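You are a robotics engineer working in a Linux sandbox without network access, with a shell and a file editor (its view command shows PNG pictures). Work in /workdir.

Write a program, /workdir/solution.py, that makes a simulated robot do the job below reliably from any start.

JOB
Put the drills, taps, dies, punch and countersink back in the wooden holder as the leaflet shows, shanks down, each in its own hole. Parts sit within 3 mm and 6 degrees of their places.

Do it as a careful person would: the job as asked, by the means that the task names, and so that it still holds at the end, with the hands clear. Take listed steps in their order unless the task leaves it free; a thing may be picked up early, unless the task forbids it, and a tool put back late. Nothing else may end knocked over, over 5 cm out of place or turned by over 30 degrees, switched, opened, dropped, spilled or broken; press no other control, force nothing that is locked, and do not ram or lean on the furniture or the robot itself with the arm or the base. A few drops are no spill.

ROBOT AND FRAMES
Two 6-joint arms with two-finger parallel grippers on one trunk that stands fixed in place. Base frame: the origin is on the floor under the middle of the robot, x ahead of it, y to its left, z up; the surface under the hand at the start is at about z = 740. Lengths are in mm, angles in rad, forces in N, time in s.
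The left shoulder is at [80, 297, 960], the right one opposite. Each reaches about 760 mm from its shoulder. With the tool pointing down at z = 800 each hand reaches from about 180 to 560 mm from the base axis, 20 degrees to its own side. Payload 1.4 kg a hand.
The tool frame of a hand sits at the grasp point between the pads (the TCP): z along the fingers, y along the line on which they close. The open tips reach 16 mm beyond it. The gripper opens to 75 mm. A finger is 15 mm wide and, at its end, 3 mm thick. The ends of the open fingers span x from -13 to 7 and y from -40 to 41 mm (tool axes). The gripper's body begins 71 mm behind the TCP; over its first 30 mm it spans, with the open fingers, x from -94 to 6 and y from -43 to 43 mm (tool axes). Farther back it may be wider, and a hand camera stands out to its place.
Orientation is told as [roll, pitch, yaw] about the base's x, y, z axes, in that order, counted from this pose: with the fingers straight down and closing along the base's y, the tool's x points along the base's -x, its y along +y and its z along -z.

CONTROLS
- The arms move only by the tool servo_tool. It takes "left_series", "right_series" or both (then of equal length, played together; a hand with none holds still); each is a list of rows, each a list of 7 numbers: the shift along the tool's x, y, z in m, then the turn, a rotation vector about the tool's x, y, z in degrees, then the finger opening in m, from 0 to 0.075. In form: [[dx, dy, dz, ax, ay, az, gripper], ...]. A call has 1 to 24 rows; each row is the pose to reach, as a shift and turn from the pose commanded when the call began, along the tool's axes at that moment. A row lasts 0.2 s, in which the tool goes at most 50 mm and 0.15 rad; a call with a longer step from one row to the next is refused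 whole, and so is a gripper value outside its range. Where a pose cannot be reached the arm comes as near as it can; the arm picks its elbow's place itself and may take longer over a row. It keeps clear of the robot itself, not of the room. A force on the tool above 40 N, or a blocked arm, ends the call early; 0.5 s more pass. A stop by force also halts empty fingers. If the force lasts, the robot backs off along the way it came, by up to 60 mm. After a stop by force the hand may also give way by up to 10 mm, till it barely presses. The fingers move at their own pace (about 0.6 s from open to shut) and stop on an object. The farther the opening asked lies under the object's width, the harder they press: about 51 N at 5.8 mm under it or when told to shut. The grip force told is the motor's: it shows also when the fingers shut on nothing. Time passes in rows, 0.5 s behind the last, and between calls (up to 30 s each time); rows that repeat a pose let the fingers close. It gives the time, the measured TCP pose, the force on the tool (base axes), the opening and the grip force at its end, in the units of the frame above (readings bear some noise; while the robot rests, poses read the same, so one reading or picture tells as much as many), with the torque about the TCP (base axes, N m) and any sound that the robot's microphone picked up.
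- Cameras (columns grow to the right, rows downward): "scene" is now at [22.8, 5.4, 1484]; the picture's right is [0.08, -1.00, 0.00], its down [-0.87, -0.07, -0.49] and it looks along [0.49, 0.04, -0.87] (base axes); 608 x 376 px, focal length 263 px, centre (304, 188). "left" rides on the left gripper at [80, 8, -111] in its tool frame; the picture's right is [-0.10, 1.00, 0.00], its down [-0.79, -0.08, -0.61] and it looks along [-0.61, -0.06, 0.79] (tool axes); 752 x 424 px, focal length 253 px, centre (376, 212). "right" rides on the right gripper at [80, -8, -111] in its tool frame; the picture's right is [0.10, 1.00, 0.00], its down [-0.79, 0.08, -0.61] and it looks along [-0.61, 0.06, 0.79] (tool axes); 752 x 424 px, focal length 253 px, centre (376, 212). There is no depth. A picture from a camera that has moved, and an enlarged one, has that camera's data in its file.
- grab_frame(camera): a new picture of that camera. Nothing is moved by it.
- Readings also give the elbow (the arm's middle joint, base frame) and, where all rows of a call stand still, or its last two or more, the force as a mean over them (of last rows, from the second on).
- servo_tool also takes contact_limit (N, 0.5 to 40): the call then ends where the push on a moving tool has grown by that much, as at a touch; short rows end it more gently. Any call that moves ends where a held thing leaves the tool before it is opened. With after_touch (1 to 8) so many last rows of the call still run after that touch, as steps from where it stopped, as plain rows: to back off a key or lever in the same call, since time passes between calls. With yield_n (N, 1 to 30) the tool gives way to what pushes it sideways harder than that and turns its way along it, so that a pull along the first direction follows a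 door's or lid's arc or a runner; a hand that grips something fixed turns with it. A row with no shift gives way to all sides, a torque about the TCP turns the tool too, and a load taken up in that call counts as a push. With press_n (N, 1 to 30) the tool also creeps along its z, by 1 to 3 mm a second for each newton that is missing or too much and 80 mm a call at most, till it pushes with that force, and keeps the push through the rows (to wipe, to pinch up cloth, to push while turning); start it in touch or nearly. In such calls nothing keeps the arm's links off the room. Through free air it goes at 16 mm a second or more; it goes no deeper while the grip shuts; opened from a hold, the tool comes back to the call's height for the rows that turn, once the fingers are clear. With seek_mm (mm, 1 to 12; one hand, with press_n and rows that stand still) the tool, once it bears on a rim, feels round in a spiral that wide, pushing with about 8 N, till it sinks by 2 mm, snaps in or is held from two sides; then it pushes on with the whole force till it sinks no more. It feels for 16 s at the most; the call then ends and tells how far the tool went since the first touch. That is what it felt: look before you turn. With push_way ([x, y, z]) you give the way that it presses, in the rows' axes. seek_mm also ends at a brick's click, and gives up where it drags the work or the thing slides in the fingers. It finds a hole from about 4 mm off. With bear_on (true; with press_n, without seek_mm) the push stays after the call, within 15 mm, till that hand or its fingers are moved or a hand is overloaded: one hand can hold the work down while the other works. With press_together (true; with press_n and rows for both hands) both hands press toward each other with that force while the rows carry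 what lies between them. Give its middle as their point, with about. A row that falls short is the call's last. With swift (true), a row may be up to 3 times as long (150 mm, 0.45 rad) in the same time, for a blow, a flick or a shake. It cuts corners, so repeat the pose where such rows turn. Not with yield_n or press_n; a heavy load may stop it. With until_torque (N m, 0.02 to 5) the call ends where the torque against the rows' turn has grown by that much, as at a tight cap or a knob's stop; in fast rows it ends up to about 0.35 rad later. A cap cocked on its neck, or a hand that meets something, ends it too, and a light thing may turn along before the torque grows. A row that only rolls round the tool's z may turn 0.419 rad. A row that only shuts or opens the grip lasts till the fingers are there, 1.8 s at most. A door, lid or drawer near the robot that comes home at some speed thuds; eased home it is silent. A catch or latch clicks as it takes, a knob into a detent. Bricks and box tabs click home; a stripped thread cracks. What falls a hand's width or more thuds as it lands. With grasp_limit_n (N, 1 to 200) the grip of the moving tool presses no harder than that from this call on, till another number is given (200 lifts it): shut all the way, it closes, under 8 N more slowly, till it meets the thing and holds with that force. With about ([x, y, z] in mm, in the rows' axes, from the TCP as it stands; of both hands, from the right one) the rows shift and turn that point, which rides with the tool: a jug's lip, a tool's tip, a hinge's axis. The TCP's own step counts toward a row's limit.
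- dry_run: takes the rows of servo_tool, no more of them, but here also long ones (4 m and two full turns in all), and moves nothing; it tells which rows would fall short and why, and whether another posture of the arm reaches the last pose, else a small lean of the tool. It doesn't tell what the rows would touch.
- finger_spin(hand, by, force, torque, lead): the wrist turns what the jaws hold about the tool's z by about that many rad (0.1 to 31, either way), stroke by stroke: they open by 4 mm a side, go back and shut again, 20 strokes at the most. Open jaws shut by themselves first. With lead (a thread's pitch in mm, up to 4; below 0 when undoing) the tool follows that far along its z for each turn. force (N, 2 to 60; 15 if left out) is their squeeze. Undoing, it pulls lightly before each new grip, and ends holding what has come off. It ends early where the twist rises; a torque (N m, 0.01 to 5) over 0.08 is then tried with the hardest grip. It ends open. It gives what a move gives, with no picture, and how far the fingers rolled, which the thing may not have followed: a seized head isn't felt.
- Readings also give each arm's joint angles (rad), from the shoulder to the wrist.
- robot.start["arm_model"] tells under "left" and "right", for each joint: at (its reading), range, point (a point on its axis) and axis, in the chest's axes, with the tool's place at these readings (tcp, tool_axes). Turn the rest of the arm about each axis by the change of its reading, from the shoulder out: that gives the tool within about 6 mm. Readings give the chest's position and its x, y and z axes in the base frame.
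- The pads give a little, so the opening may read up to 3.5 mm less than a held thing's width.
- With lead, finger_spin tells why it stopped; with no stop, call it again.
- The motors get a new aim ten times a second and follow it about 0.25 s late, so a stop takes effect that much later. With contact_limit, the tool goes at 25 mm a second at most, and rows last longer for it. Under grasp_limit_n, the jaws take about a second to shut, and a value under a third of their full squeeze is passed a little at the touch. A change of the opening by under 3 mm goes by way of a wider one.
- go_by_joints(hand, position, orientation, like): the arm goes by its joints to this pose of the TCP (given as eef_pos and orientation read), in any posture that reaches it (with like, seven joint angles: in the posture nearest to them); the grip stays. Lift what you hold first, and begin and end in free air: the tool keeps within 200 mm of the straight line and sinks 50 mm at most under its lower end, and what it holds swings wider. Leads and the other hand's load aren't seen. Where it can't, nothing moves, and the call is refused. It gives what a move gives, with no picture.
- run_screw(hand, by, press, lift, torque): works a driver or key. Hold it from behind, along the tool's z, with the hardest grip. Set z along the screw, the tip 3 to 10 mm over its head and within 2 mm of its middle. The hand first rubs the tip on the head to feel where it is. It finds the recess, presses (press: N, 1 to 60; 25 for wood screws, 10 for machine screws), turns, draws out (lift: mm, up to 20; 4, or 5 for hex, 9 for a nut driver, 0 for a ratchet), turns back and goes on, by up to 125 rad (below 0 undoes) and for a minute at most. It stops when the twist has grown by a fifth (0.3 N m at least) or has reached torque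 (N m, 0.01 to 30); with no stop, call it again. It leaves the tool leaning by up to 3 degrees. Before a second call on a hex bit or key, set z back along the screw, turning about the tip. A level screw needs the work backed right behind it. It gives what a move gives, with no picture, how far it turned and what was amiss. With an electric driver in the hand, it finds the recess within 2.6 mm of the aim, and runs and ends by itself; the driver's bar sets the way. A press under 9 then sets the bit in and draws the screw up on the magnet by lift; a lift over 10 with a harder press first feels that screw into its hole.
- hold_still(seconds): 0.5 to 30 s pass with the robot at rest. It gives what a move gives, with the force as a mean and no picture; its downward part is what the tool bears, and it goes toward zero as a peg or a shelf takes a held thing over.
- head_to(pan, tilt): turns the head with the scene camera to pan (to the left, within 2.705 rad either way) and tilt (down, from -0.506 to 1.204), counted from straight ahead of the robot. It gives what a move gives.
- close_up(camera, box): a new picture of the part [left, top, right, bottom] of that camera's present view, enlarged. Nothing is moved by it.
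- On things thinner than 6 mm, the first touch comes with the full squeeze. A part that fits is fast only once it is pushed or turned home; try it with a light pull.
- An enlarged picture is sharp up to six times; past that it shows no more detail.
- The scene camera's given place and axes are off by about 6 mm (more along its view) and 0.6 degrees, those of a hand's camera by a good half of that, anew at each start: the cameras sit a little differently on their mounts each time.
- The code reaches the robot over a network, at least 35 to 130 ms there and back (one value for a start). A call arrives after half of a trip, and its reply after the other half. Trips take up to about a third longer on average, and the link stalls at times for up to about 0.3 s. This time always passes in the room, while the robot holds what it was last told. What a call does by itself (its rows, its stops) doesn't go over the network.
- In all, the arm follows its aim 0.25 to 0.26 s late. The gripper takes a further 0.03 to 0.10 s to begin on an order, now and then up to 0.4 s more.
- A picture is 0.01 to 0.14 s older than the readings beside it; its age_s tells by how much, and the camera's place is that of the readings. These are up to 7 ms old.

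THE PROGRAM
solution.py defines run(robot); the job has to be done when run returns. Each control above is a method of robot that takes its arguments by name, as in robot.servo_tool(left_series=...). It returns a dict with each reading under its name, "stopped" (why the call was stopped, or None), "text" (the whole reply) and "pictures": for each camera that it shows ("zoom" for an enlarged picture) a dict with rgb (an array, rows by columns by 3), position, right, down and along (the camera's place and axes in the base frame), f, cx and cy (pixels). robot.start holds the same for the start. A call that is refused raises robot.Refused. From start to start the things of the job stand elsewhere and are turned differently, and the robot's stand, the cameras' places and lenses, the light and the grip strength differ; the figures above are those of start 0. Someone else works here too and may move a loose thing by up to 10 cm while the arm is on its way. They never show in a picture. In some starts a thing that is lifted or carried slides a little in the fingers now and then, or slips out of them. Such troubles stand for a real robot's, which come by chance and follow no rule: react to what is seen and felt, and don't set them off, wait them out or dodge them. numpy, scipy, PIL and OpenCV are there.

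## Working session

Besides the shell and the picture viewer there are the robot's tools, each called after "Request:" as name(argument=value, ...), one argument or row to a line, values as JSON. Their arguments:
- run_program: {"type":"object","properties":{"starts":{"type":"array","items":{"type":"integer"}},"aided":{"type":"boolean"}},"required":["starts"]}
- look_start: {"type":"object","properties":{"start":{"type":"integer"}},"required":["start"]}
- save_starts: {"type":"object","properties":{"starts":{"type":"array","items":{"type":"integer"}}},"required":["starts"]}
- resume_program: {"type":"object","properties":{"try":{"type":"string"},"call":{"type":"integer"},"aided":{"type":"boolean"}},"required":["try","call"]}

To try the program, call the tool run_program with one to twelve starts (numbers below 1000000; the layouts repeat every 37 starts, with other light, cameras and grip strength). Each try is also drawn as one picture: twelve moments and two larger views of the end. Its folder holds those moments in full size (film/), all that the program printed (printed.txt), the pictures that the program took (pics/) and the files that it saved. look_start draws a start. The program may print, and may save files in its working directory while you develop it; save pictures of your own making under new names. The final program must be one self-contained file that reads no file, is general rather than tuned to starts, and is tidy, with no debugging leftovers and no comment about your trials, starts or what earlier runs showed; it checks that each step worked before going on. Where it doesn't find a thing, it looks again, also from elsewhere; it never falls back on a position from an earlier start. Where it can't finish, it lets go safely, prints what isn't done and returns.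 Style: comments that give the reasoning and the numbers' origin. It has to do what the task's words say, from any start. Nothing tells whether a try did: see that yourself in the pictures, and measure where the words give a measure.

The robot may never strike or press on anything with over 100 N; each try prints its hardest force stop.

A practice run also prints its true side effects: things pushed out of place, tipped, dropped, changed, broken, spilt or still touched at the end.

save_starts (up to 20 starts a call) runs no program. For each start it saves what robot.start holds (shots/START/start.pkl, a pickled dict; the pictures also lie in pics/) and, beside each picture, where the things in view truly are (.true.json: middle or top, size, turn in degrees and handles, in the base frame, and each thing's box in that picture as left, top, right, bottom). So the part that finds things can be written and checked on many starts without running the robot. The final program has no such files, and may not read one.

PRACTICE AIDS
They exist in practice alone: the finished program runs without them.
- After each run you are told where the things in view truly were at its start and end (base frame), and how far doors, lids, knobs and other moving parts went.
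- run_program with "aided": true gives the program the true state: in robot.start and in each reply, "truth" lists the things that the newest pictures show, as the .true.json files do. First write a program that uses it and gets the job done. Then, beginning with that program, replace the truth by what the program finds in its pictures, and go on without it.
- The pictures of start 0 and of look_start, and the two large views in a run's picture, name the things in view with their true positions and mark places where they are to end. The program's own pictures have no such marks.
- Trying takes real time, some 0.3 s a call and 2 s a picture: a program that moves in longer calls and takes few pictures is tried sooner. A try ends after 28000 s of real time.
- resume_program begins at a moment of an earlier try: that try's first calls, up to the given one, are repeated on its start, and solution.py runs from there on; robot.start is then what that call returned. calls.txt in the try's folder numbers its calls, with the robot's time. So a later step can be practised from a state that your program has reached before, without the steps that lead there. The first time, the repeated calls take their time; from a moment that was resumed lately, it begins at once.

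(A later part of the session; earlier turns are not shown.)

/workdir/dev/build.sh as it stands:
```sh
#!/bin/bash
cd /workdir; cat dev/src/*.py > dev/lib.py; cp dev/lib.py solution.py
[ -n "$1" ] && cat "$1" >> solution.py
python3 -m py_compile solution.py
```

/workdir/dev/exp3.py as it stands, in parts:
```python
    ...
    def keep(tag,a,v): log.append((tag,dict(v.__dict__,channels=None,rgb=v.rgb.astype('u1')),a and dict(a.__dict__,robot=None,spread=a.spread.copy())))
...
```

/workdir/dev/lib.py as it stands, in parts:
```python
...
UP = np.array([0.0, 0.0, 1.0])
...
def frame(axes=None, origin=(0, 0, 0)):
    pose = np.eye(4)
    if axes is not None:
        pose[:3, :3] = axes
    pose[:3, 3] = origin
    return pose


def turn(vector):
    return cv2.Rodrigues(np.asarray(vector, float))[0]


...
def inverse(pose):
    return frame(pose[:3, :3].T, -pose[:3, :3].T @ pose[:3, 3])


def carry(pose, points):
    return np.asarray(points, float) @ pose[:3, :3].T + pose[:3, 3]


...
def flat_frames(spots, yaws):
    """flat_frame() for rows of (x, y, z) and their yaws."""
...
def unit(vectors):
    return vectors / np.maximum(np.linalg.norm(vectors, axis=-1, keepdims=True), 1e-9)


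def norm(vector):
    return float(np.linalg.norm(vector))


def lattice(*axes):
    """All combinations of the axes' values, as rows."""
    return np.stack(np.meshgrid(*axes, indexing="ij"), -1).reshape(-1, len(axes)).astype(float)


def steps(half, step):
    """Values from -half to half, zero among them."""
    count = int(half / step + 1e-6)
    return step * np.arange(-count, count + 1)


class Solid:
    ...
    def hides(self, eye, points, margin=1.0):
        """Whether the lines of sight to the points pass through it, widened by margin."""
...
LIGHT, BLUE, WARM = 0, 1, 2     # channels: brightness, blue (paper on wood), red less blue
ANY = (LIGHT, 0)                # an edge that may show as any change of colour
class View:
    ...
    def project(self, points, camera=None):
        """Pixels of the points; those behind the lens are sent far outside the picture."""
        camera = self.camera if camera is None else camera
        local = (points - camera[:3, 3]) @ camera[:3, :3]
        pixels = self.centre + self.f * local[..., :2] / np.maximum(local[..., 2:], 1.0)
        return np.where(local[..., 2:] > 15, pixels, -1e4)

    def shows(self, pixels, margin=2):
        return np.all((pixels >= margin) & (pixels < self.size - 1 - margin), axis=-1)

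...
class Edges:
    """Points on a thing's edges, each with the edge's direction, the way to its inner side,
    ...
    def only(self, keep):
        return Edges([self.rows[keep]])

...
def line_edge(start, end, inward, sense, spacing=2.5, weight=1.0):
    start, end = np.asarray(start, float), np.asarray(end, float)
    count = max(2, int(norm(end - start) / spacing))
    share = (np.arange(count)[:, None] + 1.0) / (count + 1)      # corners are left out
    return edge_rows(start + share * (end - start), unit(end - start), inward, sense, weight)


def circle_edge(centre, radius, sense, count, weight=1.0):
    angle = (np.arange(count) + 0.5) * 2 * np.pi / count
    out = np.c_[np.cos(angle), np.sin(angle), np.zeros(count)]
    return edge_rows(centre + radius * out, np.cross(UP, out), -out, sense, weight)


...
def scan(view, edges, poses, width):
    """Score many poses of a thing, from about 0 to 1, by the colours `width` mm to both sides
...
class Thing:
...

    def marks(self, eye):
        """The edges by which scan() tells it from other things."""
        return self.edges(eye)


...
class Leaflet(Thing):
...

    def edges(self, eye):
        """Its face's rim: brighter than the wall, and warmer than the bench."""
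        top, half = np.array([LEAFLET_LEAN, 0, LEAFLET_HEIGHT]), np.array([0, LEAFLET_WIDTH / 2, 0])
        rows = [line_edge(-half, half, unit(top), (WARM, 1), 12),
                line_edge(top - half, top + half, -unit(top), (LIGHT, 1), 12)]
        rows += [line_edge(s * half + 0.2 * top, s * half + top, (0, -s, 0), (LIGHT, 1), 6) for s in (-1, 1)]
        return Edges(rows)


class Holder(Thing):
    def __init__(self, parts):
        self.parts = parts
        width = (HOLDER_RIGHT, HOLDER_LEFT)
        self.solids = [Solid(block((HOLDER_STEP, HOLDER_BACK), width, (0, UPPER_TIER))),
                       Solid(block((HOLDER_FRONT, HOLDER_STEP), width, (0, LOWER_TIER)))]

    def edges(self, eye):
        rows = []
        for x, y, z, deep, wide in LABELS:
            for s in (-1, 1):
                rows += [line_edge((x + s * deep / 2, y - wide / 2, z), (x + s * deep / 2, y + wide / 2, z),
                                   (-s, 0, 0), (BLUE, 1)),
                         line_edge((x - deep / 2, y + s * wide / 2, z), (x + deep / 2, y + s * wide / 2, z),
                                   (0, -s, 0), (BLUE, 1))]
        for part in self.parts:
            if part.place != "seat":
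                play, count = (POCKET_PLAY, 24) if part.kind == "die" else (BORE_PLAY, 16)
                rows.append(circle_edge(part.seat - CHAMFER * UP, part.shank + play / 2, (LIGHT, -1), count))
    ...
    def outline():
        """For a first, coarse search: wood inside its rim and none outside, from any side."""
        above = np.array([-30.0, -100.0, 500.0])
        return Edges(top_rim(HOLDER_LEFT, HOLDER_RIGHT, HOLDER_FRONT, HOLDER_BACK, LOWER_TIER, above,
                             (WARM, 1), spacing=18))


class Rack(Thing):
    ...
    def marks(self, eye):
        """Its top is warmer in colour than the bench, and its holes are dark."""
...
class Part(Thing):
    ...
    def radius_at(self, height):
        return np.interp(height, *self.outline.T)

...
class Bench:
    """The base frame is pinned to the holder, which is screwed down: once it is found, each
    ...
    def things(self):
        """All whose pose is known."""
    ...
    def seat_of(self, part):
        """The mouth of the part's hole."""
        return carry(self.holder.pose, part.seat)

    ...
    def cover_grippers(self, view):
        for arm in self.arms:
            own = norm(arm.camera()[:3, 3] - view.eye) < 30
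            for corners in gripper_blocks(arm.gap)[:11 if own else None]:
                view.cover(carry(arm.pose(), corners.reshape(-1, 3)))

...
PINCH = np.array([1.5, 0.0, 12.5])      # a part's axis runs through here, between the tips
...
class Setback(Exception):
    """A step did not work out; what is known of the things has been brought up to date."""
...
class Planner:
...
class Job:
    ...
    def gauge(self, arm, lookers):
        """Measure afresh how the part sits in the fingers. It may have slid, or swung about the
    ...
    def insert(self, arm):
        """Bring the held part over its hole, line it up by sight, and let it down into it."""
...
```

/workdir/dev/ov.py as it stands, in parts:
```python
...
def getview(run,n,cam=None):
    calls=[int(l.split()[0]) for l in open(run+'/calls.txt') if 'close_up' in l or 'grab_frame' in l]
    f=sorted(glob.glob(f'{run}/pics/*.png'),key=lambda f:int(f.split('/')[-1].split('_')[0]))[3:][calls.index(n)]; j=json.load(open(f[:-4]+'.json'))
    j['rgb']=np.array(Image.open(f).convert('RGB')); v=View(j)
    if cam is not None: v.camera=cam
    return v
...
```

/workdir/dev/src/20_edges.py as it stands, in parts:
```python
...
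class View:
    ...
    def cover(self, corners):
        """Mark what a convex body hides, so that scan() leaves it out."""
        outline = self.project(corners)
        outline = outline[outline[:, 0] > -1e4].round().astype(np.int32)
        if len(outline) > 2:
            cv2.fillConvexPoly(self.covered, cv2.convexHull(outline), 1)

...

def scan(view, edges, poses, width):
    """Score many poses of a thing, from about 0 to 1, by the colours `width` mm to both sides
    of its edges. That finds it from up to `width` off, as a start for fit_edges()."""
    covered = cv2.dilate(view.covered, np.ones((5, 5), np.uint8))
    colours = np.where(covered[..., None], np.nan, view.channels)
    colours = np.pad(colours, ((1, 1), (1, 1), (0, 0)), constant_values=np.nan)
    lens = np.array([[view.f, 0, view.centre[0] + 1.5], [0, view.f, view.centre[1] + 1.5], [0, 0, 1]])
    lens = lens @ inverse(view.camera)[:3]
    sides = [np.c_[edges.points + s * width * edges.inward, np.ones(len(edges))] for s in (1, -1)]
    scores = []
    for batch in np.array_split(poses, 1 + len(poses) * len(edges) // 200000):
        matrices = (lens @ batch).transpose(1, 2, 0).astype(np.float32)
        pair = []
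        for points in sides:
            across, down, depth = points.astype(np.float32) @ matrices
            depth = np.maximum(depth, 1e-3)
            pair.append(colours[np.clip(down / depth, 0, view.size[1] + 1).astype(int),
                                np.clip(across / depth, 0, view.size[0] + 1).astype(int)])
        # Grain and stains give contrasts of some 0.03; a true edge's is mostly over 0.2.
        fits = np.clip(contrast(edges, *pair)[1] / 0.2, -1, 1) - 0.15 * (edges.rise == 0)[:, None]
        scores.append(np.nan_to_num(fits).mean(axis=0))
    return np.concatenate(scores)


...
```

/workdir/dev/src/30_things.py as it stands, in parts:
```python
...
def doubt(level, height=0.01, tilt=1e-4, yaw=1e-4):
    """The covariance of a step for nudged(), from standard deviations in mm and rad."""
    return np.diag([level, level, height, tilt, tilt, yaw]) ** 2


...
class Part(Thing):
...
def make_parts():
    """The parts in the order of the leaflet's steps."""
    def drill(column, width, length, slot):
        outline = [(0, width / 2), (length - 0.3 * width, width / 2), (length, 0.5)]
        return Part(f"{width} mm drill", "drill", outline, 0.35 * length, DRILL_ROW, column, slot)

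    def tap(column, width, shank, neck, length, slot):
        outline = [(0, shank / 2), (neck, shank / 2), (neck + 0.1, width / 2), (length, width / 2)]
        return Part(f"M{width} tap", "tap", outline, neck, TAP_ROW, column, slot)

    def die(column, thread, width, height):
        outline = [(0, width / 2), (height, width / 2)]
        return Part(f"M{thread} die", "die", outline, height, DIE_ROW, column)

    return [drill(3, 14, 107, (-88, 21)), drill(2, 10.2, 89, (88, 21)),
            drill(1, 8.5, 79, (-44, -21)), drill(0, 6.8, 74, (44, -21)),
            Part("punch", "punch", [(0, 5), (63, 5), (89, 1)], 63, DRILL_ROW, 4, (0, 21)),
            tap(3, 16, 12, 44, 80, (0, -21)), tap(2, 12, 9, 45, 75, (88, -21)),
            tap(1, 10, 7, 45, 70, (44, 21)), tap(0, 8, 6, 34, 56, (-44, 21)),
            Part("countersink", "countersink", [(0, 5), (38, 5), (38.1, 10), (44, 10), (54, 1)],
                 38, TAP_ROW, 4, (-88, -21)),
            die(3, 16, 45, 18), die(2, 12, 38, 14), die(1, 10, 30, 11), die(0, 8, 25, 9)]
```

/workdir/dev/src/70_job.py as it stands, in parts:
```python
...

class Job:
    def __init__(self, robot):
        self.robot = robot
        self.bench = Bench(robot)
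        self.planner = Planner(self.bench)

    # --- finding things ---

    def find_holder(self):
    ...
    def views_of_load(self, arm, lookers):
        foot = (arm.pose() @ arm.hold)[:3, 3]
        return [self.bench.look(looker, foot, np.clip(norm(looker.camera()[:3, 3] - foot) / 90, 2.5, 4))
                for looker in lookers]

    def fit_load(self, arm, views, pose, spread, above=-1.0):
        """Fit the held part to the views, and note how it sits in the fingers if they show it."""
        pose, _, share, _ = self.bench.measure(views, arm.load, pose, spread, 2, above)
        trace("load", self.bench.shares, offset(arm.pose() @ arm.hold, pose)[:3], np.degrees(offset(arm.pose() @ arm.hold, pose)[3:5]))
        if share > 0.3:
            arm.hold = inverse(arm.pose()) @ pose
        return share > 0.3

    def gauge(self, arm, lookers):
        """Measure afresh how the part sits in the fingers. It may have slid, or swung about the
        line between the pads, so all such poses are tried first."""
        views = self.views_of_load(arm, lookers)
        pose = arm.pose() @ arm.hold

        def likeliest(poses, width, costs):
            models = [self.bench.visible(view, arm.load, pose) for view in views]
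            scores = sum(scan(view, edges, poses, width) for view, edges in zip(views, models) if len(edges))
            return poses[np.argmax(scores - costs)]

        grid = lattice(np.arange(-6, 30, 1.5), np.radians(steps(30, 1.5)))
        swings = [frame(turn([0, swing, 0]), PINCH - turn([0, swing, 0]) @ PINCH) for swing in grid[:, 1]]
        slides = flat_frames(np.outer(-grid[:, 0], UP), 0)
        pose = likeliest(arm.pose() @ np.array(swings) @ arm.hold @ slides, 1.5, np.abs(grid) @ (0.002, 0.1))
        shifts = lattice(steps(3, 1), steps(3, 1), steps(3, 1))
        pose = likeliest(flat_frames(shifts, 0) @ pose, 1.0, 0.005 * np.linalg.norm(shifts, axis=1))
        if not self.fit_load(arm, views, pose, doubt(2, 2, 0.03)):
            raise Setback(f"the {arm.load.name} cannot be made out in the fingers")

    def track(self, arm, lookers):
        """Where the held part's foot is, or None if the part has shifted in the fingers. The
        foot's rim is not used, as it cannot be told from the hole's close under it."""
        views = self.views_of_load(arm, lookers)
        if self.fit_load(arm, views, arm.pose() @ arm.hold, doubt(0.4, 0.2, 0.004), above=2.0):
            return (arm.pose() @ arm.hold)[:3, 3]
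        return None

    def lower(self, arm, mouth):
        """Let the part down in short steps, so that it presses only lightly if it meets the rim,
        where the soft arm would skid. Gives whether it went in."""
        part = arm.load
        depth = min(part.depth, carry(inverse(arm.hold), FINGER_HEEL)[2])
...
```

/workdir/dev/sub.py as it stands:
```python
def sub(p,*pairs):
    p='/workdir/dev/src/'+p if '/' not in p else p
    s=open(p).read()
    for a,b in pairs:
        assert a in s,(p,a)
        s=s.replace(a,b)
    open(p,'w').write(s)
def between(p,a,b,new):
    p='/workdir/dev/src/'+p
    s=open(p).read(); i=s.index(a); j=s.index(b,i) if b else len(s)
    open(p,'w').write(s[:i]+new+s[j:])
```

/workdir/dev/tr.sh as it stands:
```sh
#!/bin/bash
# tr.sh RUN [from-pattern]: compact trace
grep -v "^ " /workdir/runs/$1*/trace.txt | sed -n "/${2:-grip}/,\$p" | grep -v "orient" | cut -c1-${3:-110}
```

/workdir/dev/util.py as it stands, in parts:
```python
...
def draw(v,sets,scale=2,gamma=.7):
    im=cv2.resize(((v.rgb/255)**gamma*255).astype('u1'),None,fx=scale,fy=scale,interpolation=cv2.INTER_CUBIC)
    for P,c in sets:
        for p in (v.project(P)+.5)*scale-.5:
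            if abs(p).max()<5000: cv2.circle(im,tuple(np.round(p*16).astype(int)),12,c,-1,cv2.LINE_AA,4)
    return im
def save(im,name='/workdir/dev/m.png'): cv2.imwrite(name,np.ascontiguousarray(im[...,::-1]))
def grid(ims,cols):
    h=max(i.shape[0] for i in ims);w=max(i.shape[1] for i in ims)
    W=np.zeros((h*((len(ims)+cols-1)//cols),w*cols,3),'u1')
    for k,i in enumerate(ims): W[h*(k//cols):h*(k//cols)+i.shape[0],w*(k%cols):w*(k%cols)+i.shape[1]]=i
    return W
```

View /workdir/dev/m.png

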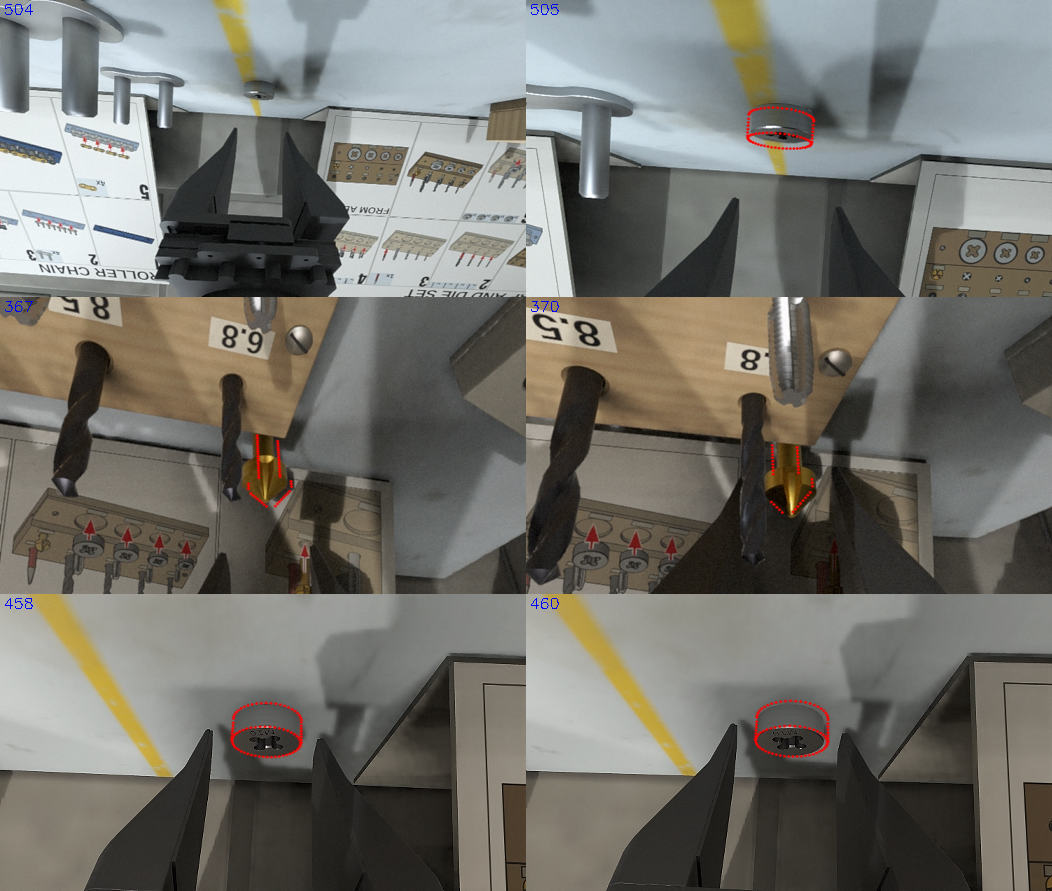

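```bash
cd /workdir/dev; for s in 1 3 4 5 6 7; do echo "== $s"; ./tr.sh 022_start$s grip 140 | awk '/ gap /{n=$3" "$4; f=1} f&&/ load /{printf "%s:%s,%s,%s,%s,%s | ", n,$5,$6,$7,$8,$9; f=0}' | tr -d '[]'; echo; ./tr.sh 022_start$s grip 140 | grep -c "hover miss"; ./tr.sh 022_start$s grip 140 | grep sunk | awk '{gsub(/[][]/,""); if ($3*$3+$4*$4>3) print "  ", $0}'; done; ./tr.sh 022_start4 "LOST" 130 | grep -v likely | head -20
```

```text
== 1
14 mm:1.69,-0.1,3.68,0.88,-0.1 | 10.2 mm:1.6,-0.52,-0.75,0.37,0.12 | 8.5 mm:-0.01,0.35,1.11,0,-0.58 | 6.8 mm:0.51,0.16,1.31,0.54,0.37 | punch 8.7:-0.36,0.79,1.29,1.03,0.54 | M16 tap:0.23,0.44,1.69,0.44,-0.14 | M12 tap:0.48,-0.22,1.42,-0.44,-0.71 | M10 tap:0,0.34,1.73,0.38,-0 | M8 tap:-0.55,0.16,1.45,-0.18,0.22 | countersink 18.6:-0.65,-0.02,0.49,-0.45,0.09 | M16 die:2.28,0.87,-1.01,-0.12,0.23 | M12 die:1.11,0.86,-1.26,-0.3,0.19 | M10 die:0.39,-0.18,-0.26,0.14, | M8 die:1.06,1.1,-1.31,-0.23,-1.29 | 
42
== 3
14 mm:-0.43,-0.05,1.51,-0.09,0.14 | 10.2 mm:-0.1,0.56,1.96,0.31,-0.09 | 8.5 mm:-0.23,0.29,1.1,0.13,0.14 | 6.8 mm:1,0.13,0.57,0.09,-0.21 | punch 8.4:0.62,0.26,1.59,0.41,-0.05 | M16 tap:0.26,0.28,1.08,0.14,-0.12 | M12 tap:0.48,0.16,1.7,-0.01,-0.05 | M10 tap:0.34,0.21,1.47,0.11,-0.39 | M8 tap:-0.13,0.22,1.45,0.37,-0.16 | countersink 18.6:-0.13,-1.06,0.38,-1.29,1.14 | M16 die:0.09,-0.04,0.07,-0.26,-0.64 | M12 die:1.44,-0.34,-0.55,0.05,0.06 | M10 die:1.36,-0.16,-0.08,-0.09,0.09 | 
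35
   #165 sunk 1.72 0.3 -0.7 -0.1 0.6 4.2
== 4
14 mm:0.72,-0.07,0.83,0.53,0.11 | 10.2 mm:0.22,-0.11,1.62,-0.09,-0.12 | 8.5 mm:0.81,0.33,-3.2,0.29,-0.66 | 6.8 mm:0.58,0.11,0.45,0.39,-0.01 | punch 8.5:-0.26,-0.17,0.56,-0.5,-0.35 | M16 tap:0.39,-0.07,1.67,0.36,-0.25 | M12 tap:0.52,0.54,1.58,0.67,-0.62 | M10 tap:-0.43,0.01,1.09,-0.08,0.06 | M8 tap:-0.05,0.14,0.62,0.34,-0.02 | M16 die:0.67,0.15,-0.73,-0.45,0.29 | M12 die:1.4,-0.69,-0.28,-0.17,0.33 | M10 die:0.99,1.03,-0.36,-0.82,-0.68 | M8 die:0.61,-2.7,-1.03,-8.44,3.73 | 
29
   #531 sunk 1.05 -1.68 -2.01 -1.5 -2.9 4.8
   #533 sunk 1.1 -1.66 -2.06 -0.5 1 7.4
   #535 sunk 1.15 -1.61 -2.05 -2.2 -1.8 6.3
   #537 sunk 1.16 -1.61 -2.01 -2.2 -2.5 5.5
== 5
14 mm:-0.46,0.47,-11.64,0.04,-0.07 | 10.2 mm:-0.25,0.16,1.53,0.09,-0.06 | 8.5 mm:0.15,0.37,0.81,0.27,-0.24 | 6.8 mm:1.44,-0.02,0.23,0.28,-0.23 | punch 8.4:0.49,-0.08,0.86,0.17,-0.06 | M16 tap:-0.1,-0.41,0.99,-0.17,0.07 | M12 tap:0.36,0.18,1.33,0.18,-0.46 | M10 tap:-0.5,0.19,0.9,0.02,-0.06 | M8 tap:-0.21,0.02,0.71,0.03,0.17 | M16 die:1.94,-0.99,-1.03,0.48,-0.31 | M12 die:-0.27,1.3,-0.36,-0.62, | M10 die:1.05,-0.14,-1.21,-3.99,2.58 | M8 die:1.53,1.3,-0.73,-3.15,0.58 | 
45
== 6
14 mm:-0.55,0.18,0.93,0.11,0.25 | 10.2 mm:-0.66,-0.38,1.36,-0.47,0.06 | 8.5 mm:0.19,-0.38,0.54,-0.32,-0.12 | 6.8 mm:1.06,-0.57,-0.02,-0.24,-0.45 | punch 8.4:-0.28,-0.38,0.14,-0.11,0.58 | M16 tap:1.19,0.57,1.47,-0.25,-2.36 | M12 tap:-0.95,-0.32,1.52,-0.51,0.37 | M10 tap:-0.49,0.3,1.2,0.16,0.06 | M8 tap:-0.35,-0.19,0.91,-0.43,-0.02 | countersink 18.9:0.01,0.39,-0.59,0.37,-0.7 | M16 die:2.33,0.67,-1.01,0.04,0.22 | M12 die:2.79,1.09,-1.22,0.17,-0.01 | M10 die:4.26,4.23,-1.92,-0.5,-0.08 | M8 die:1.97,2.35,-0.92,-0.76,-0.22 | 
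43
   #393 sunk 1.75 -0.04 -0.39 -2.6 -0.3 5
== 7
14 mm:-0.33,0.33,1.4,0.29,0.24 | 10.2 mm:2.49,-2.49,-0.94,-0.66,-0.18 | 8.5 mm:-0.11,0.03,1.07,-0.04,0.04 | 6.8 mm:1.87,-0.94,-0.35,-0.22,-0.47 | punch 8.4:0.98,-0.49,0.47,-0.11,0.25 | M16 tap:0.08,-0.79,0.83,-0.4,0.27 | M12 tap:-0.55,-0.13,1.89,-0.33,0.22 | M10 tap:-0.2,0.48,1.34,0.23,-0.25 | M8 tap:-0.21,-0.36,0.85,-0.42,0.29 | countersink 18.6:-0.73,0.76,0.49,0.26,0.63 | M16 die:1.19,0.72,-0.29,-0.04,0.29 | M12 die:1.72,-0.73,-0.67,0.17,0.15 | M10 die:1,1.2,-0.21,-0.5,0.3 | M8 die:0.64,-0.85,-1.28,-5.41,2.76 | 
38
   #502 sunk 2.6 2.64 -0.18 -1.9 -1.7 3.8
#375 LOST M16 die [-45.09 -152.74 27.7] 0
#384 leaflet 1.05 [111 -72 0]
#385 examine M16 die [60.9 -233.04 0] [0 0]
#386 examine M16 die [92.31 -276.66 0.03] [0.11 0.2]
#387 examine M16 die [78.86 -181.15 -0] [0.13 0.16]
#388 examine M16 die [122.98 -188.99 -0.01] [0.2 0.47]
#389 examine M16 die [81.97 -255.08 -0.01] [0.1 0.1]
#391 leaflet 1.05 [111 -72 0]
#392 examine M16 die [-94.33 11.79 0.01] [0.2 0.3]
#393 examine M16 die [95.74 -193.77 -0.02] [0.15 0.32]
#394 examine M16 die [-60.11 37.05 0] [0 0]
#395 examine M16 die [55.04 -211.24 0] [0 0]
#396 examine M16 die [-207.27 113.7 -0.03] [0.42 0.85]
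#398 leaflet 1.17 [111 -76 0]
#399 examine M16 die [45.07 26.9 0] [0 0]
#400 examine M16 die [79.58 -0.91 0] [0.25 0.4]
#401 examine M16 die [103.29 -31.67 -0.01] [0.23 0.23]
#402 examine M16 die [44.24 29.25 0] [0 0]
#403 examine M16 die [86.31 15.87 -0.01] [0.44 0.17]
#405 leaflet 1.23 [111 -76 0]
```

```bash
cd /workdir/dev
cat util.py; cat > /tmp/e2.py <<'E'
import sys; sys.path.insert(0,'/workdir/dev')
from sub import *
between('30_things.py',"    def edges(self, eye):\n        toward = unit(eye * [1, 1, 0])","    def marks(self, eye):\n        \"\"\"A die may",'''    def edges(self, eye):
        """Its outline as seen from the eye, and the whole rim of a die's face."""
        side = np.cross(UP, unit(eye * [1, 1, 0]))
        sense = (LIGHT, -1) if self.kind == "drill" else ANY    # drills are nearly black
        heights = np.unique(np.r_[self.outline[:, 0], self.plain])
        rows = [line_edge(*(h * UP + s * self.radius_at(h) * side for h in (low, high)), -s * side, sense, 1.5)
                for low, high in zip(heights, heights[1:]) if high - low > 3 for s in (-1, 1)]
        faces = np.diff(np.vstack([(0, 0), self.outline, (self.length, 0)]), axis=0)
        for (height, radius), *pair in zip(self.outline, faces, faces[1:]):
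            if height and self.kind == "die":
                rows.append(circle_edge((height - 0.3) * UP, radius - 0.25, sense, 48))     # chamfered
            elif not height or radius == self.radius:
                # A rim stands against the background where just one of its two faces shows.
                rim = circle_edge(height * UP, radius, sense, 48 if radius > 8 else 24)
                sight = eye - rim[:, :3]
                lower, upper = (rise * np.sum(sight * rim[:, 6:9], 1) + flare * sight[:, 2] < 0 for rise, flare in pair)
                rim[:, 8] = np.sign(pair[0][0] - pair[1][0]) * -1
                rows.append(rim[lower != upper])
        rows = np.vstack(rows)
        rows = rows[~np.any([solid.hides(eye, rows[:, :3], -0.5) for solid in self.solids], axis=0)]
        across = unit(np.cross(rows[:, :3] - eye, rows[:, 3:6]))
        rows[:, 6:9] = across * np.sign(np.sum(across * rows[:, 6:9], 1))[:, None]
        if self.kind in ("drill", "tap"):
            rows[rows[:, 2] > self.plain, 11] = 0.15    # flutes and threads make a ragged edge
        return Edges([rows])

''')
E
python3 /tmp/e2.py; ./build.sh dev/harness.py
cat > off.py <<'E'
# offline helpers: rebuild a Bench from a dump
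from util import *
from ov import getview
import glob
class FakeRobot:
    def __init__(s,start): s.start=start
def load(run):
    run=glob.glob(f'/workdir/runs/{run}')[0]
    D,T,S=pickle.load(open(run+'/dumps.pkl','rb')); return run,D,T,S
_st={}
def bench_of(run,snap):
    s=int(run.split('start')[-1])%37
    if s not in _st: _st[s]=Bench(FakeRobot(pickle.load(open(f'/workdir/shots/{s}/start.pkl','rb'))))
    B=_st[s]; names={getattr(t,'name',type(t).__name__):t for t in (B.holder,B.rack,B.leaflet,*B.parts)}
    for n,(pose,place,spread) in snap['things'].items():
        t=names[n]; t.pose=None if pose is None else pose.copy(); t.spread=spread
        if isinstance(t,Part): t.place=place
    for a,d in zip(B.arms,snap['arms']):
        for k,v in d.items(): setattr(a,k,v.copy() if hasattr(v,'copy') else v)
        a.load=names.get(d['load'])
    B.names=names
    J=Job.__new__(Job); J.bench=B; J.planner=Planner(B); B.things()
    return B,J
TN=dict(zip(['6.8 mm drill','8.5 mm drill','10.2 mm drill','14 mm drill','M8 tap','M10 tap','M12 tap','M16 tap','M8 die','M10 die','M12 die','M16 die','punch','countersink'],
  [f'{a} {b}' for b in ('twist drill','thread tap','thread die') for a in ('smallest','small','large','largest')]+['red dot punch','gold countersink']))
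def true_of(T,n,name):
    return next((t for t in T.get(n,[]) if t['name']==TN[name]),None)
E
cat > t15.py <<'E'
# gauge with perturbed priors
from off import *
import lib
rng=np.random.default_rng(0)
def cases(runs):
    for r in runs:
        run,D,T,S=load(r)
        for fn,side,vs,snap in D:
            if fn=='gauge': yield run,side,vs,snap,T
def trial(run,side,vs,snap,views,slide,swing):
    B,J=bench_of(run,snap); arm=B.arms[side=='right']
    arm.hold=frame(turn([0,swing,0]),PINCH-turn([0,swing,0])@PINCH)@arm.hold@frame(None,(0,0,slide)); B.things()
    J.views_of_load=lambda *a:views
    try: J.gauge(arm,None)
    except Setback: return None,arm
    return arm.pose()@arm.hold,arm
if __name__=='__main__':
  bad=0;n=0
  for run,side,vs,snap,T in cases(sys.argv[2:]):
    name=snap['arms'][side=='right']['load']
    if sys.argv[1] not in name+' all': continue
    views=[getview(run,*v) for v in vs]; t=true_of(T,vs[-1][0],name) or true_of(T,vs[0][0],name)
    ref,arm=trial(run,side,vs,snap,views,0,0); o=[]
    if ref is None: print(run[-6:],name,'REF FAILED'); continue
    dz=carry(ref,arm.load.length/2*UP)[2]-(t['centre'][2] if t else np.nan); tilt=np.degrees(np.arccos(ref[2,2]))
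    for slide,swing in ((3,0),(7,.05),(12,-.1),(18,0),(0,.3)):
        if arm.load.kind=='die': slide/=4
        p,_=trial(run,side,vs,snap,views,slide,swing); n+=1
        e=99 if p is None else norm(p[:3,3]-ref[:3,3])
        if e>1.5: bad+=1; o.append(f'{slide}/{swing}:{e:.0f}')
    if o or abs(dz)>1.5 or t and abs(tilt-t['tilt'])>2: print(run[-6:],vs[0][0],name,f'dz {dz:.1f} tilt {tilt:.0f}/{t and t["tilt"]}',*o)
  print('bad',bad,'of',n)
E
export OMP_NUM_THREADS=1; (python3 t15.py all 022_start{1,3,4} > /tmp/a.txt &  python3 t15.py all 022_start{5,6,7} > /tmp/b.txt; wait); cat /tmp/a.txt /tmp/b.txt
```

```text
import sys,pickle,json
sys.path.insert(0,'/workdir/dev')
from lib import *
np.set_printoptions(linewidth=200,suppress=True,precision=2)
def mkview(d):
    v=View.__new__(View); v.__dict__.update(d); v.rgb=v.rgb.astype('f4')
    smooth = cv2.GaussianBlur(v.rgb, (0, 0), 0.7)
    v.channels = np.dstack([smooth.mean(axis=2), smooth[..., 2], smooth[..., 0] - smooth[..., 2]])
    return v
def draw(v,sets,scale=2,gamma=.7):
    im=cv2.resize(((v.rgb/255)**gamma*255).astype('u1'),None,fx=scale,fy=scale,interpolation=cv2.INTER_CUBIC)
    for P,c in sets:
        for p in (v.project(P)+.5)*scale-.5:
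            if abs(p).max()<5000: cv2.circle(im,tuple(np.round(p*16).astype(int)),12,c,-1,cv2.LINE_AA,4)
    return im
def save(im,name='/workdir/dev/m.png'): cv2.imwrite(name,np.ascontiguousarray(im[...,::-1]))
def grid(ims,cols):
    h=max(i.shape[0] for i in ims);w=max(i.shape[1] for i in ims)
    W=np.zeros((h*((len(ims)+cols-1)//cols),w*cols,3),'u1')
    for k,i in enumerate(ims): W[h*(k//cols):h*(k//cols)+i.shape[0],w*(k%cols):w*(k%cols)+i.shape[1]]=i
    return W
start1 38 14 mm drill dz -1.7 tilt 2/2
start1 66 10.2 mm drill dz -2.9 tilt 1/0
start1 317 M8 tap dz -0.8 tilt 1/0 3/0:7 12/-0.1:10 18/0:10
start1 485 M10 die dz -1.0 tilt 0/0 3.0/-0.1:2 0.0/0.3:2
start3 333 M8 tap dz -0.2 tilt 1/1 12/-0.1:7 18/0:7
start4 50 14 mm drill dz -0.8 tilt 1/1 3/0:20 7/0.05:22 12/-0.1:17 0/0.3:21
start4 215 M16 tap dz 0.0 tilt 1/1 12/-0.1:7 18/0:7
start4 525 M8 die dz -1.1 tilt 2/1 3.0/-0.1:2
bad 14 of 205
start5 56 14 mm drill dz -0.6 tilt 2/1 3/0:5 12/-0.1:5 18/0:5 0/0.3:5
start5 546 M10 die dz -0.3 tilt 3/1 1.75/0.05:2
start5 569 M10 die dz -1.0 tilt 3/5
start5 614 M8 die dz -0.3 tilt 3/1
start7 300 M8 tap dz -0.8 tilt 1/1 7/0.05:7 12/-0.1:7 18/0:7
bad 8 of 225
```

```bash
cd /workdir/dev; cat > t16.py <<'E'
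from t15 import *
ims=[]
for spec in sys.argv[1:]:
    r,n=spec.split(':')
    for run,side,vs,snap,T in cases([r]):
        if vs[0][0]!=int(n): continue
        views=[getview(run,*v) for v in vs]; ref,arm=trial(run,side,vs,snap,views,0,0); p=arm.load
        for v in views:
            eye=carry(inverse(ref),v.eye); side_=np.cross(UP,unit(eye*[1,1,0]))
            h,l=np.meshgrid(np.arange(p.length,-28,-.25),np.arange(-14,14,.25),indexing='ij')
            px=v.project(carry(ref,(h[...,None]*UP+l[...,None]*side_).reshape(-1,3))).reshape(*h.shape,2).astype('f4')
            im=(255*(cv2.remap(v.rgb,px,None,cv2.INTER_CUBIC).clip(0,255)/255)**.7).astype('u1')
            for hh in (0,p.plain): im[int((p.length-hh)*4),:10]=(255,0,0)
            ims.append(np.ascontiguousarray(im[-440:]))
save(grid(ims,12))
E
python3 t16.py 022_start1:317 022_start3:333 022_start4:50 022_start4:215 022_start5:56 022_start1:66 && echo ok
```

```text
ok
```

View /workdir/dev/m.png

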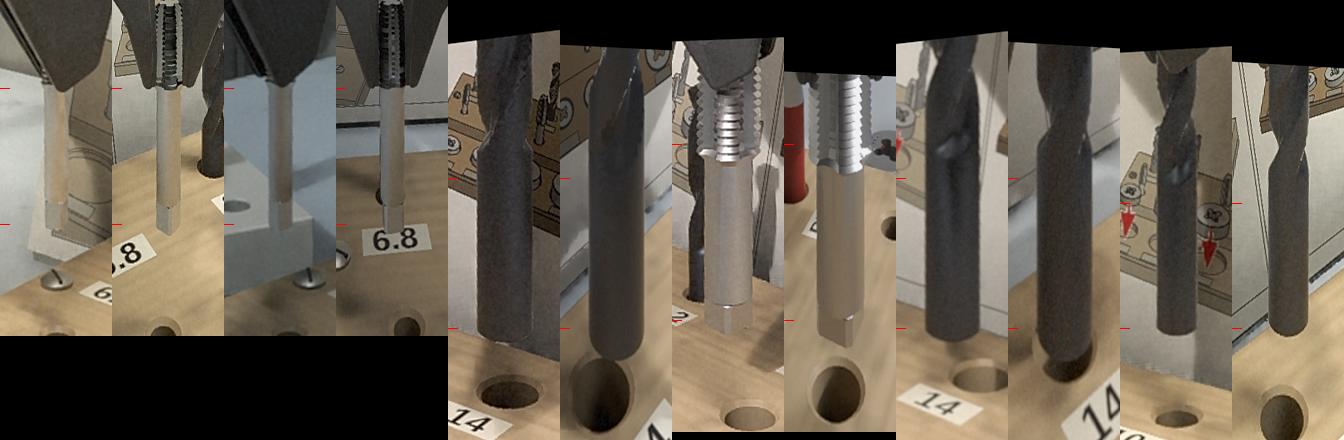

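```bash
cd /workdir/dev; cat > /tmp/e3.py <<'E'
import sys; sys.path.insert(0,'/workdir/dev')
from sub import *
between('70_job.py',"    def gauge(self, arm, lookers):","    def track(self",'''    def gauge(self, arm, lookers):
        """Measure afresh how the part sits in the fingers. It may have swung about the line
        between the pads, or slid, so all such poses are tried before the fit."""
        part, views = arm.load, self.views_of_load(arm, lookers)
        pose = arm.pose() @ arm.hold

        def suits(poses, width, keep=lambda heights: heights > -1):
            models = [part.edges(carry(inverse(pose), view.eye)) for view in views]
            return sum(scan(view, edges.only(keep(edges.points[:, 2])), poses, width)
                       for view, edges in zip(views, models))

        def ends(heights):
            return (heights < 8) | (part.kind == "tap") & (abs(heights - part.plain - 4) < 4)

        for view in views:
            self.bench.cover_grippers(view)
        swings = np.radians(steps(30, 1.5))
        poses = arm.pose() @ [frame(turn([0, a, 0]), PINCH - turn([0, a, 0]) @ PINCH) for a in swings] @ arm.hold
        pose = poses[np.argmax(suits(poses, 1.5) - 0.1 * np.abs(swings))]
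        for slides in (np.arange(-5, part.length / 3, 0.5), [0]):
            shifts = lattice(steps(3, 1), steps(3, 1), steps(2, 1))
            poses = flat_frames(shifts, 0) @ pose
            pose = poses[np.argmax(suits(poses, 1.0) - 0.005 * np.linalg.norm(shifts, axis=1))]
            # Along a plain shank all looks alike. What tells is where the shank, or a tap's
            # thread, begins: its edges are there, and 8 mm lower they are not.
            poses = pose @ flat_frames(np.outer(slides, -UP), 0)
            scores = suits(poses, 1.2, ends) - suits(poses @ frame(None, -8 * UP), 1.2, ends)
            pose = poses[np.argmax(scores - 0.004 * np.abs(slides))]
        if not self.fit_load(arm, views, pose, doubt(2, 1, 0.03)):
            raise Setback(f"the {part.name} cannot be made out in the fingers")

''')
sub('30_things.py',("tap(3, 16, 12, 44, 80","tap(3, 16, 12, 41, 80"),("0.35 * length","0.4 * length"))
E
python3 /tmp/e3.py; ./build.sh dev/harness.py; export OMP_NUM_THREADS=1; (python3 t15.py all 022_start{1,3,4} > /tmp/a.txt &  python3 t15.py all 022_start{5,6,7} > /tmp/b.txt; wait); cat /tmp/a.txt /tmp/b.txt
```

```text
start1 38 14 mm drill dz -16.6 tilt 2/2 3/0:15 12/-0.1:15 18/0:15 0/0.3:15
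start1 66 10.2 mm drill dz -2.9 tilt 1/0
start1 150 6.8 mm drill dz -9.5 tilt 0/1 3/0:3 7/0.05:10 12/-0.1:10 18/0:10
start1 317 M8 tap dz -15.3 tilt 1/0 3/0:14 7/0.05:21 12/-0.1:99 18/0:32
start1 347 countersink dz -1.0 tilt 1/0 3/0:26
start1 409 M16 die dz -0.8 tilt 1/1 1.75/0.05:99 4.5/0:2
start1 M12 die REF FAILED
start1 471 M10 die dz -1.0 tilt 2/2 3.0/-0.1:2 4.5/0:6 0.0/0.3:3
start1 485 M10 die dz -1.7 tilt 0/0 1.75/0.05:4 3.0/-0.1:7 4.5/0:8 0.0/0.3:4
start1 510 M8 die dz -0.7 tilt 2/1 0.75/0:3 1.75/0.05:5 3.0/-0.1:6 4.5/0:8
start3 333 M8 tap dz -0.2 tilt 1/1 7/0.05:7 12/-0.1:5 18/0:5
start3 365 countersink dz -1.0 tilt 2/2 3/0:14 12/-0.1:7
start3 402 M16 die dz -1.1 tilt 0/1 1.75/0.05:3 3.0/-0.1:3 4.5/0:3
start3 445 M12 die dz -0.9 tilt 0/1 1.75/0.05:4 3.0/-0.1:4 4.5/0:5
start3 482 M10 die dz -1.0 tilt 0/1 3.0/-0.1:99 4.5/0:5
start4 50 14 mm drill dz -24.1 tilt 1/1 7/0.05:23 12/-0.1:4 18/0:4
start4 281 M10 tap dz -0.3 tilt 1/1 0/0.3:20
start4 317 M8 tap dz -1.3 tilt 0/0 7/0.05:9 12/-0.1:9 18/0:9
start4 373 M16 die dz -0.7 tilt 2/1 1.75/0.05:2 3.0/-0.1:4 4.5/0:4
start4 449 M12 die dz -0.6 tilt 1/1 3.0/-0.1:2 4.5/0:3
start4 482 M10 die dz -0.6 tilt 2/2 1.75/0.05:99 3.0/-0.1:6 4.5/0:6
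start4 525 M8 die dz -1.2 tilt 2/1 0.75/0:2 3.0/-0.1:3 4.5/0:3
bad 57 of 200
start5 56 14 mm drill dz -13.0 tilt 2/1
start5 336 M8 tap dz -0.6 tilt 0/0 3/0:5 7/0.05:6 12/-0.1:7 18/0:14
start5 489 M16 die dz -0.8 tilt 1/1 3.0/-0.1:3 4.5/0:99
start5 520 M12 die dz -0.6 tilt 2/2 3.0/-0.1:99 4.5/0:4 0.0/0.3:2
start5 546 M10 die dz -0.4 tilt 3/1 3.0/-0.1:99 4.5/0:99
start5 569 M10 die dz -1.0 tilt 3/5 1.75/0.05:2 3.0/-0.1:2 4.5/0:6
start5 578 M10 die dz -0.5 tilt 3/4 3.0/-0.1:6 4.5/0:9
start5 614 M8 die dz -0.4 tilt 3/1 0.75/0:3 3.0/-0.1:2 4.5/0:99
start6 141 6.8 mm drill dz -0.3 tilt 0/0 12/-0.1:10
start6 184 punch dz -0.7 tilt 2/1 12/-0.1:5
start6 309 M8 tap dz -0.4 tilt 1/1 3/0:5 12/-0.1:5 18/0:5 0/0.3:5
start6 384 M16 die dz -0.9 tilt 1/1 3.0/-0.1:2 4.5/0:2
start6 401 M16 die dz -0.7 tilt 1/1 3.0/-0.1:99 4.5/0:5
start6 426 M12 die dz -0.8 tilt 1/1 1.75/0.05:3 3.0/-0.1:4 4.5/0:3
start6 485 M10 die dz -0.7 tilt 1/1 3.0/-0.1:4 4.5/0:3
start6 515 M8 die dz -0.7 tilt 2/1 3.0/-0.1:99 4.5/0:5
start7 39 14 mm drill dz -0.7 tilt 1/1 7/0.05:22
start7 205 M16 tap dz -0.6 tilt 1/1 18/0:15
start7 300 M8 tap dz -10.1 tilt 1/1 12/-0.1:17 18/0:21 0/0.3:9
start7 373 M16 die dz -1.1 tilt 2/2 4.5/0:99
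start7 436 M10 die dz -2.4 tilt 2/1 0.75/0:4 1.75/0.05:4 3.0/-0.1:3 4.5/0:7 0.0/0.3:4
start7 487 M8 die dz -0.8 tilt 2/1 3.0/-0.1:99 4.5/0:5
start7 504 M8 die dz -0.8 tilt 6/7 3.0/-0.1:4 4.5/0:5
bad 51 of 225
```

```bash
cd /workdir/dev; cat > /tmp/e3.py <<'E'
import sys; sys.path.insert(0,'/workdir/dev')
from sub import *
between('70_job.py',"    def gauge(self, arm, lookers):","    def track(self",'''    def gauge(self, arm, lookers):
        """Measure afresh how the part sits in the fingers. It may have slid, or swung about the
        line between the pads, so all such poses are tried before the fit."""
        part, views = arm.load, self.views_of_load(arm, lookers)
        pose = arm.pose() @ arm.hold
        models = [part.profile(carry(inverse(pose), view.eye)) for view in views]

        def likeliest(poses, width, costs):
            scores = sum(scan(view, edges, poses, width, TOLL) for view, edges in zip(views, models))
            return poses[np.argmax(scores - costs)]

        for view in views:
            self.bench.cover_grippers(view)
            view.cover(self.bench.seat_of(part) + circle_edge(np.zeros(3), part.shank, ANY, 12)[:, :3])
        slides, swings = lattice(np.arange(-4.5, 0.3 * part.length + 3, 1.5), np.radians(steps(30, 1.5))).T
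        turns = np.array([frame(turn([0, a, 0]), PINCH - turn([0, a, 0]) @ PINCH) for a in swings])
        poses = arm.pose() @ turns @ arm.hold @ flat_frames(np.outer(slides, -UP), 0)
        pose = likeliest(poses, 1.5, 0.002 * np.abs(slides) + 0.1 * np.abs(swings))
        shifts = lattice(steps(3, 1), steps(3, 1), steps(8, 1))
        pose = likeliest(flat_frames(shifts, 0) @ pose, 1.0, np.abs(shifts) @ (0.005, 0.005, 0.001))
        if not self.fit_load(arm, views, pose, doubt(2, 1, 0.03)):
            raise Setback(f"the {part.name} cannot be made out in the fingers")

''')
sub('70_job.py',("class Job:","TOLL = 0.15\n\n\nclass Job:"))
sub('30_things.py',("    def marks(self, eye):\n        \"\"\"A die may",'''    def profile(self, eye):
        """Its edges, and for a tap, whose bright shank mirrors the background and so hardly shows,
        also lines along the shank on which no thread must be found."""
        rows = [self.edges(eye).rows]
        if self.kind == "tap":
            for swing in (-0.6, 0, 0.6):
                face = self.shank * turn(swing * UP) @ unit(eye * [1, 1, 0])
                rows.append(line_edge(face + (self.plain - 18) * UP, face + (self.plain - 1) * UP, 0.4 * UP, ANY, 1.2, -1))
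        return Edges(rows)

    def marks(self, eye):\n        """A die may'''))
sub('20_edges.py',("def scan(view, edges, poses, width):","def scan(view, edges, poses, width, toll=0.0):"),
("        scores.append(np.nan_to_num(fits).mean(axis=0))","        scores.append(np.sign(edges.weight) @ np.nan_to_num(fits - toll) / len(edges))"))
sub('/workdir/dev/t15.py',("if __name__=='__main__':","if __name__=='__main__':\n  import os; lib.TOLL=float(os.environ.get('TOLL',.15))"))
E
python3 /tmp/e3.py; ./build.sh dev/harness.py; export OMP_NUM_THREADS=1; (TOLL=0.1 python3 t15.py all 022_start{1,3,4,5,6,7} > /tmp/a.txt &  TOLL=0.3 python3 t15.py all 022_start{1,3,4,5,6,7} > /tmp/b.txt; wait); cat /tmp/a.txt /tmp/b.txt
```

```text
start1 38 14 mm drill dz -18.3 tilt 2/2 7/0.05:3 12/-0.1:2 18/0:2 0/0.3:2
start1 66 10.2 mm drill dz -2.9 tilt 1/0
start1 150 6.8 mm drill dz 0.1 tilt 1/1 12/-0.1:10 0/0.3:10
start1 186 punch dz -0.4 tilt 2/1 0/0.3:29
start1 317 M8 tap dz -0.8 tilt 0/0 7/0.05:2 12/-0.1:2 0/0.3:7
start1 471 M10 die dz 0.0 tilt 2/2 1.75/0.05:3 0.0/0.3:4
start1 485 M10 die dz -1.7 tilt 0/0 3.0/-0.1:2 0.0/0.3:4
start3 193 punch dz -28.5 tilt 1/1 3/0:22 7/0.05:21 12/-0.1:99 18/0:22
start3 333 M8 tap dz -4.8 tilt 1/1 7/0.05:5 18/0:5 0/0.3:5
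start4 50 14 mm drill dz -20.1 tilt 1/1 7/0.05:4 12/-0.1:3
start4 181 punch dz -27.1 tilt 0/1 7/0.05:2 12/-0.1:26 18/0:26
start4 525 M8 die dz -1.6 tilt 8/1 1.75/0.05:3 4.5/0:3 0.0/0.3:3
start5 56 14 mm drill dz -16.9 tilt 1/1 7/0.05:4 12/-0.1:3 0/0.3:4
start5 213 punch dz -28.2 tilt 2/1 12/-0.1:28 18/0:28 0/0.3:2
start5 569 M10 die dz -1.0 tilt 3/5 0.75/0:2
start5 614 M8 die dz -0.4 tilt 3/1
start6 39 14 mm drill dz -0.7 tilt 1/1 12/-0.1:10 18/0:10
start6 141 6.8 mm drill dz -9.5 tilt 0/0 12/-0.1:2 18/0:9
start6 184 punch dz -0.8 tilt 2/1 18/0:7
start6 309 M8 tap dz -0.4 tilt 0/1 7/0.05:5 18/0:5 0/0.3:5
start7 39 14 mm drill dz -23.1 tilt 1/1 18/0:22
start7 142 6.8 mm drill dz -0.9 tilt 0/0 7/0.05:11
bad 46 of 430
start1 38 14 mm drill dz -18.3 tilt 2/2 7/0.05:17 12/-0.1:2 18/0:17 0/0.3:17
start1 66 10.2 mm drill dz -2.9 tilt 1/0
start1 317 M8 tap dz -0.8 tilt 0/0 7/0.05:2
start1 471 M10 die dz 0.0 tilt 2/2 1.75/0.05:3 0.0/0.3:4
start1 485 M10 die dz -1.2 tilt 0/0 0.0/0.3:3
start4 50 14 mm drill dz -20.1 tilt 1/1 7/0.05:4
start4 525 M8 die dz -1.9 tilt 7/1 1.75/0.05:3 4.5/0:3 0.0/0.3:2
start5 56 14 mm drill dz -0.5 tilt 1/1 7/0.05:12 0/0.3:12
start5 569 M10 die dz -1.0 tilt 3/5
start5 614 M8 die dz -0.4 tilt 3/1
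start6 141 6.8 mm drill dz -9.5 tilt 0/0 7/0.05:9 12/-0.1:9 18/0:9 0/0.3:9
start7 39 14 mm drill dz -0.7 tilt 1/1 0/0.3:5
bad 19 of 430
```

```bash
cd /workdir/dev; cat > /tmp/d.py <<'E'
from t15 import *
lib.TOLL=.3
ims=[]
for r,n in (('022_start1',38),('022_start6',141)):
  for run,side,vs,snap,T in cases([r]):
    if vs[0][0]!=n: continue
    views=[getview(run,*v) for v in vs]; ref,arm=trial(run,side,vs,snap,views,0,0); p=arm.load
    for v in views:
        e=p.profile(carry(inverse(ref),v.eye)); sl=np.arange(-4,24,2.)
        print((scan(v,e,ref@flat_frames(np.outer(sl,UP),0),1.0,.3)*len(e)).round())
        v.rgb[v.covered>0]*=[1,.6,1]
        ims.append(draw(v,[(carry(ref,e.points),(255,0,0))],1)[:,226:526])
save(grid(ims,4))
E
PYTHONPATH=. python3 /tmp/d.py
```

```text
Traceback (most recent call last):
  File "/tmp/d.py", line 1, in <module>
    from t15 import *
  File "/workdir/dev/t15.py", line 2, in <module>
    from off import *
  File "/workdir/dev/off.py", line 2, in <module>
    from util import *
  File "/workdir/dev/util.py", line 3, in <module>
    from lib import *
  File "/workdir/dev/lib.py", line 18, in <module>
    import cv2
ModuleNotFoundError: No module named 'cv2'
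```

View /workdir/dev/m.png

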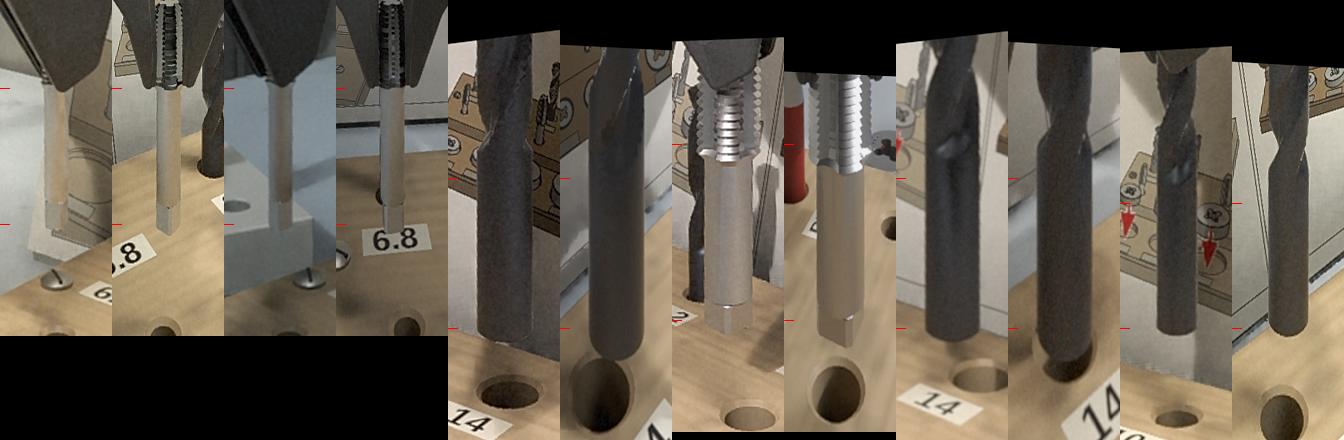

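```bash
cd /workdir/dev; cp /tmp/d.py d.py; python3 d.py
```

```text
[39. 45. 44. 44. 44. 40. 40. 40. 34. 38. 49. 46. 39. 37.]
[73. 72. 74. 75. 68. 70. 69. 66. 67. 66. 65. 65. 60. 60.]
[42. 44. 52. 43. 38. 35. 45. 50. 43. 39. 38. 37. 34. 33.]
[42. 42. 39. 41. 41. 40. 49. 46. 40. 38. 35. 35. 31. 31.]
```

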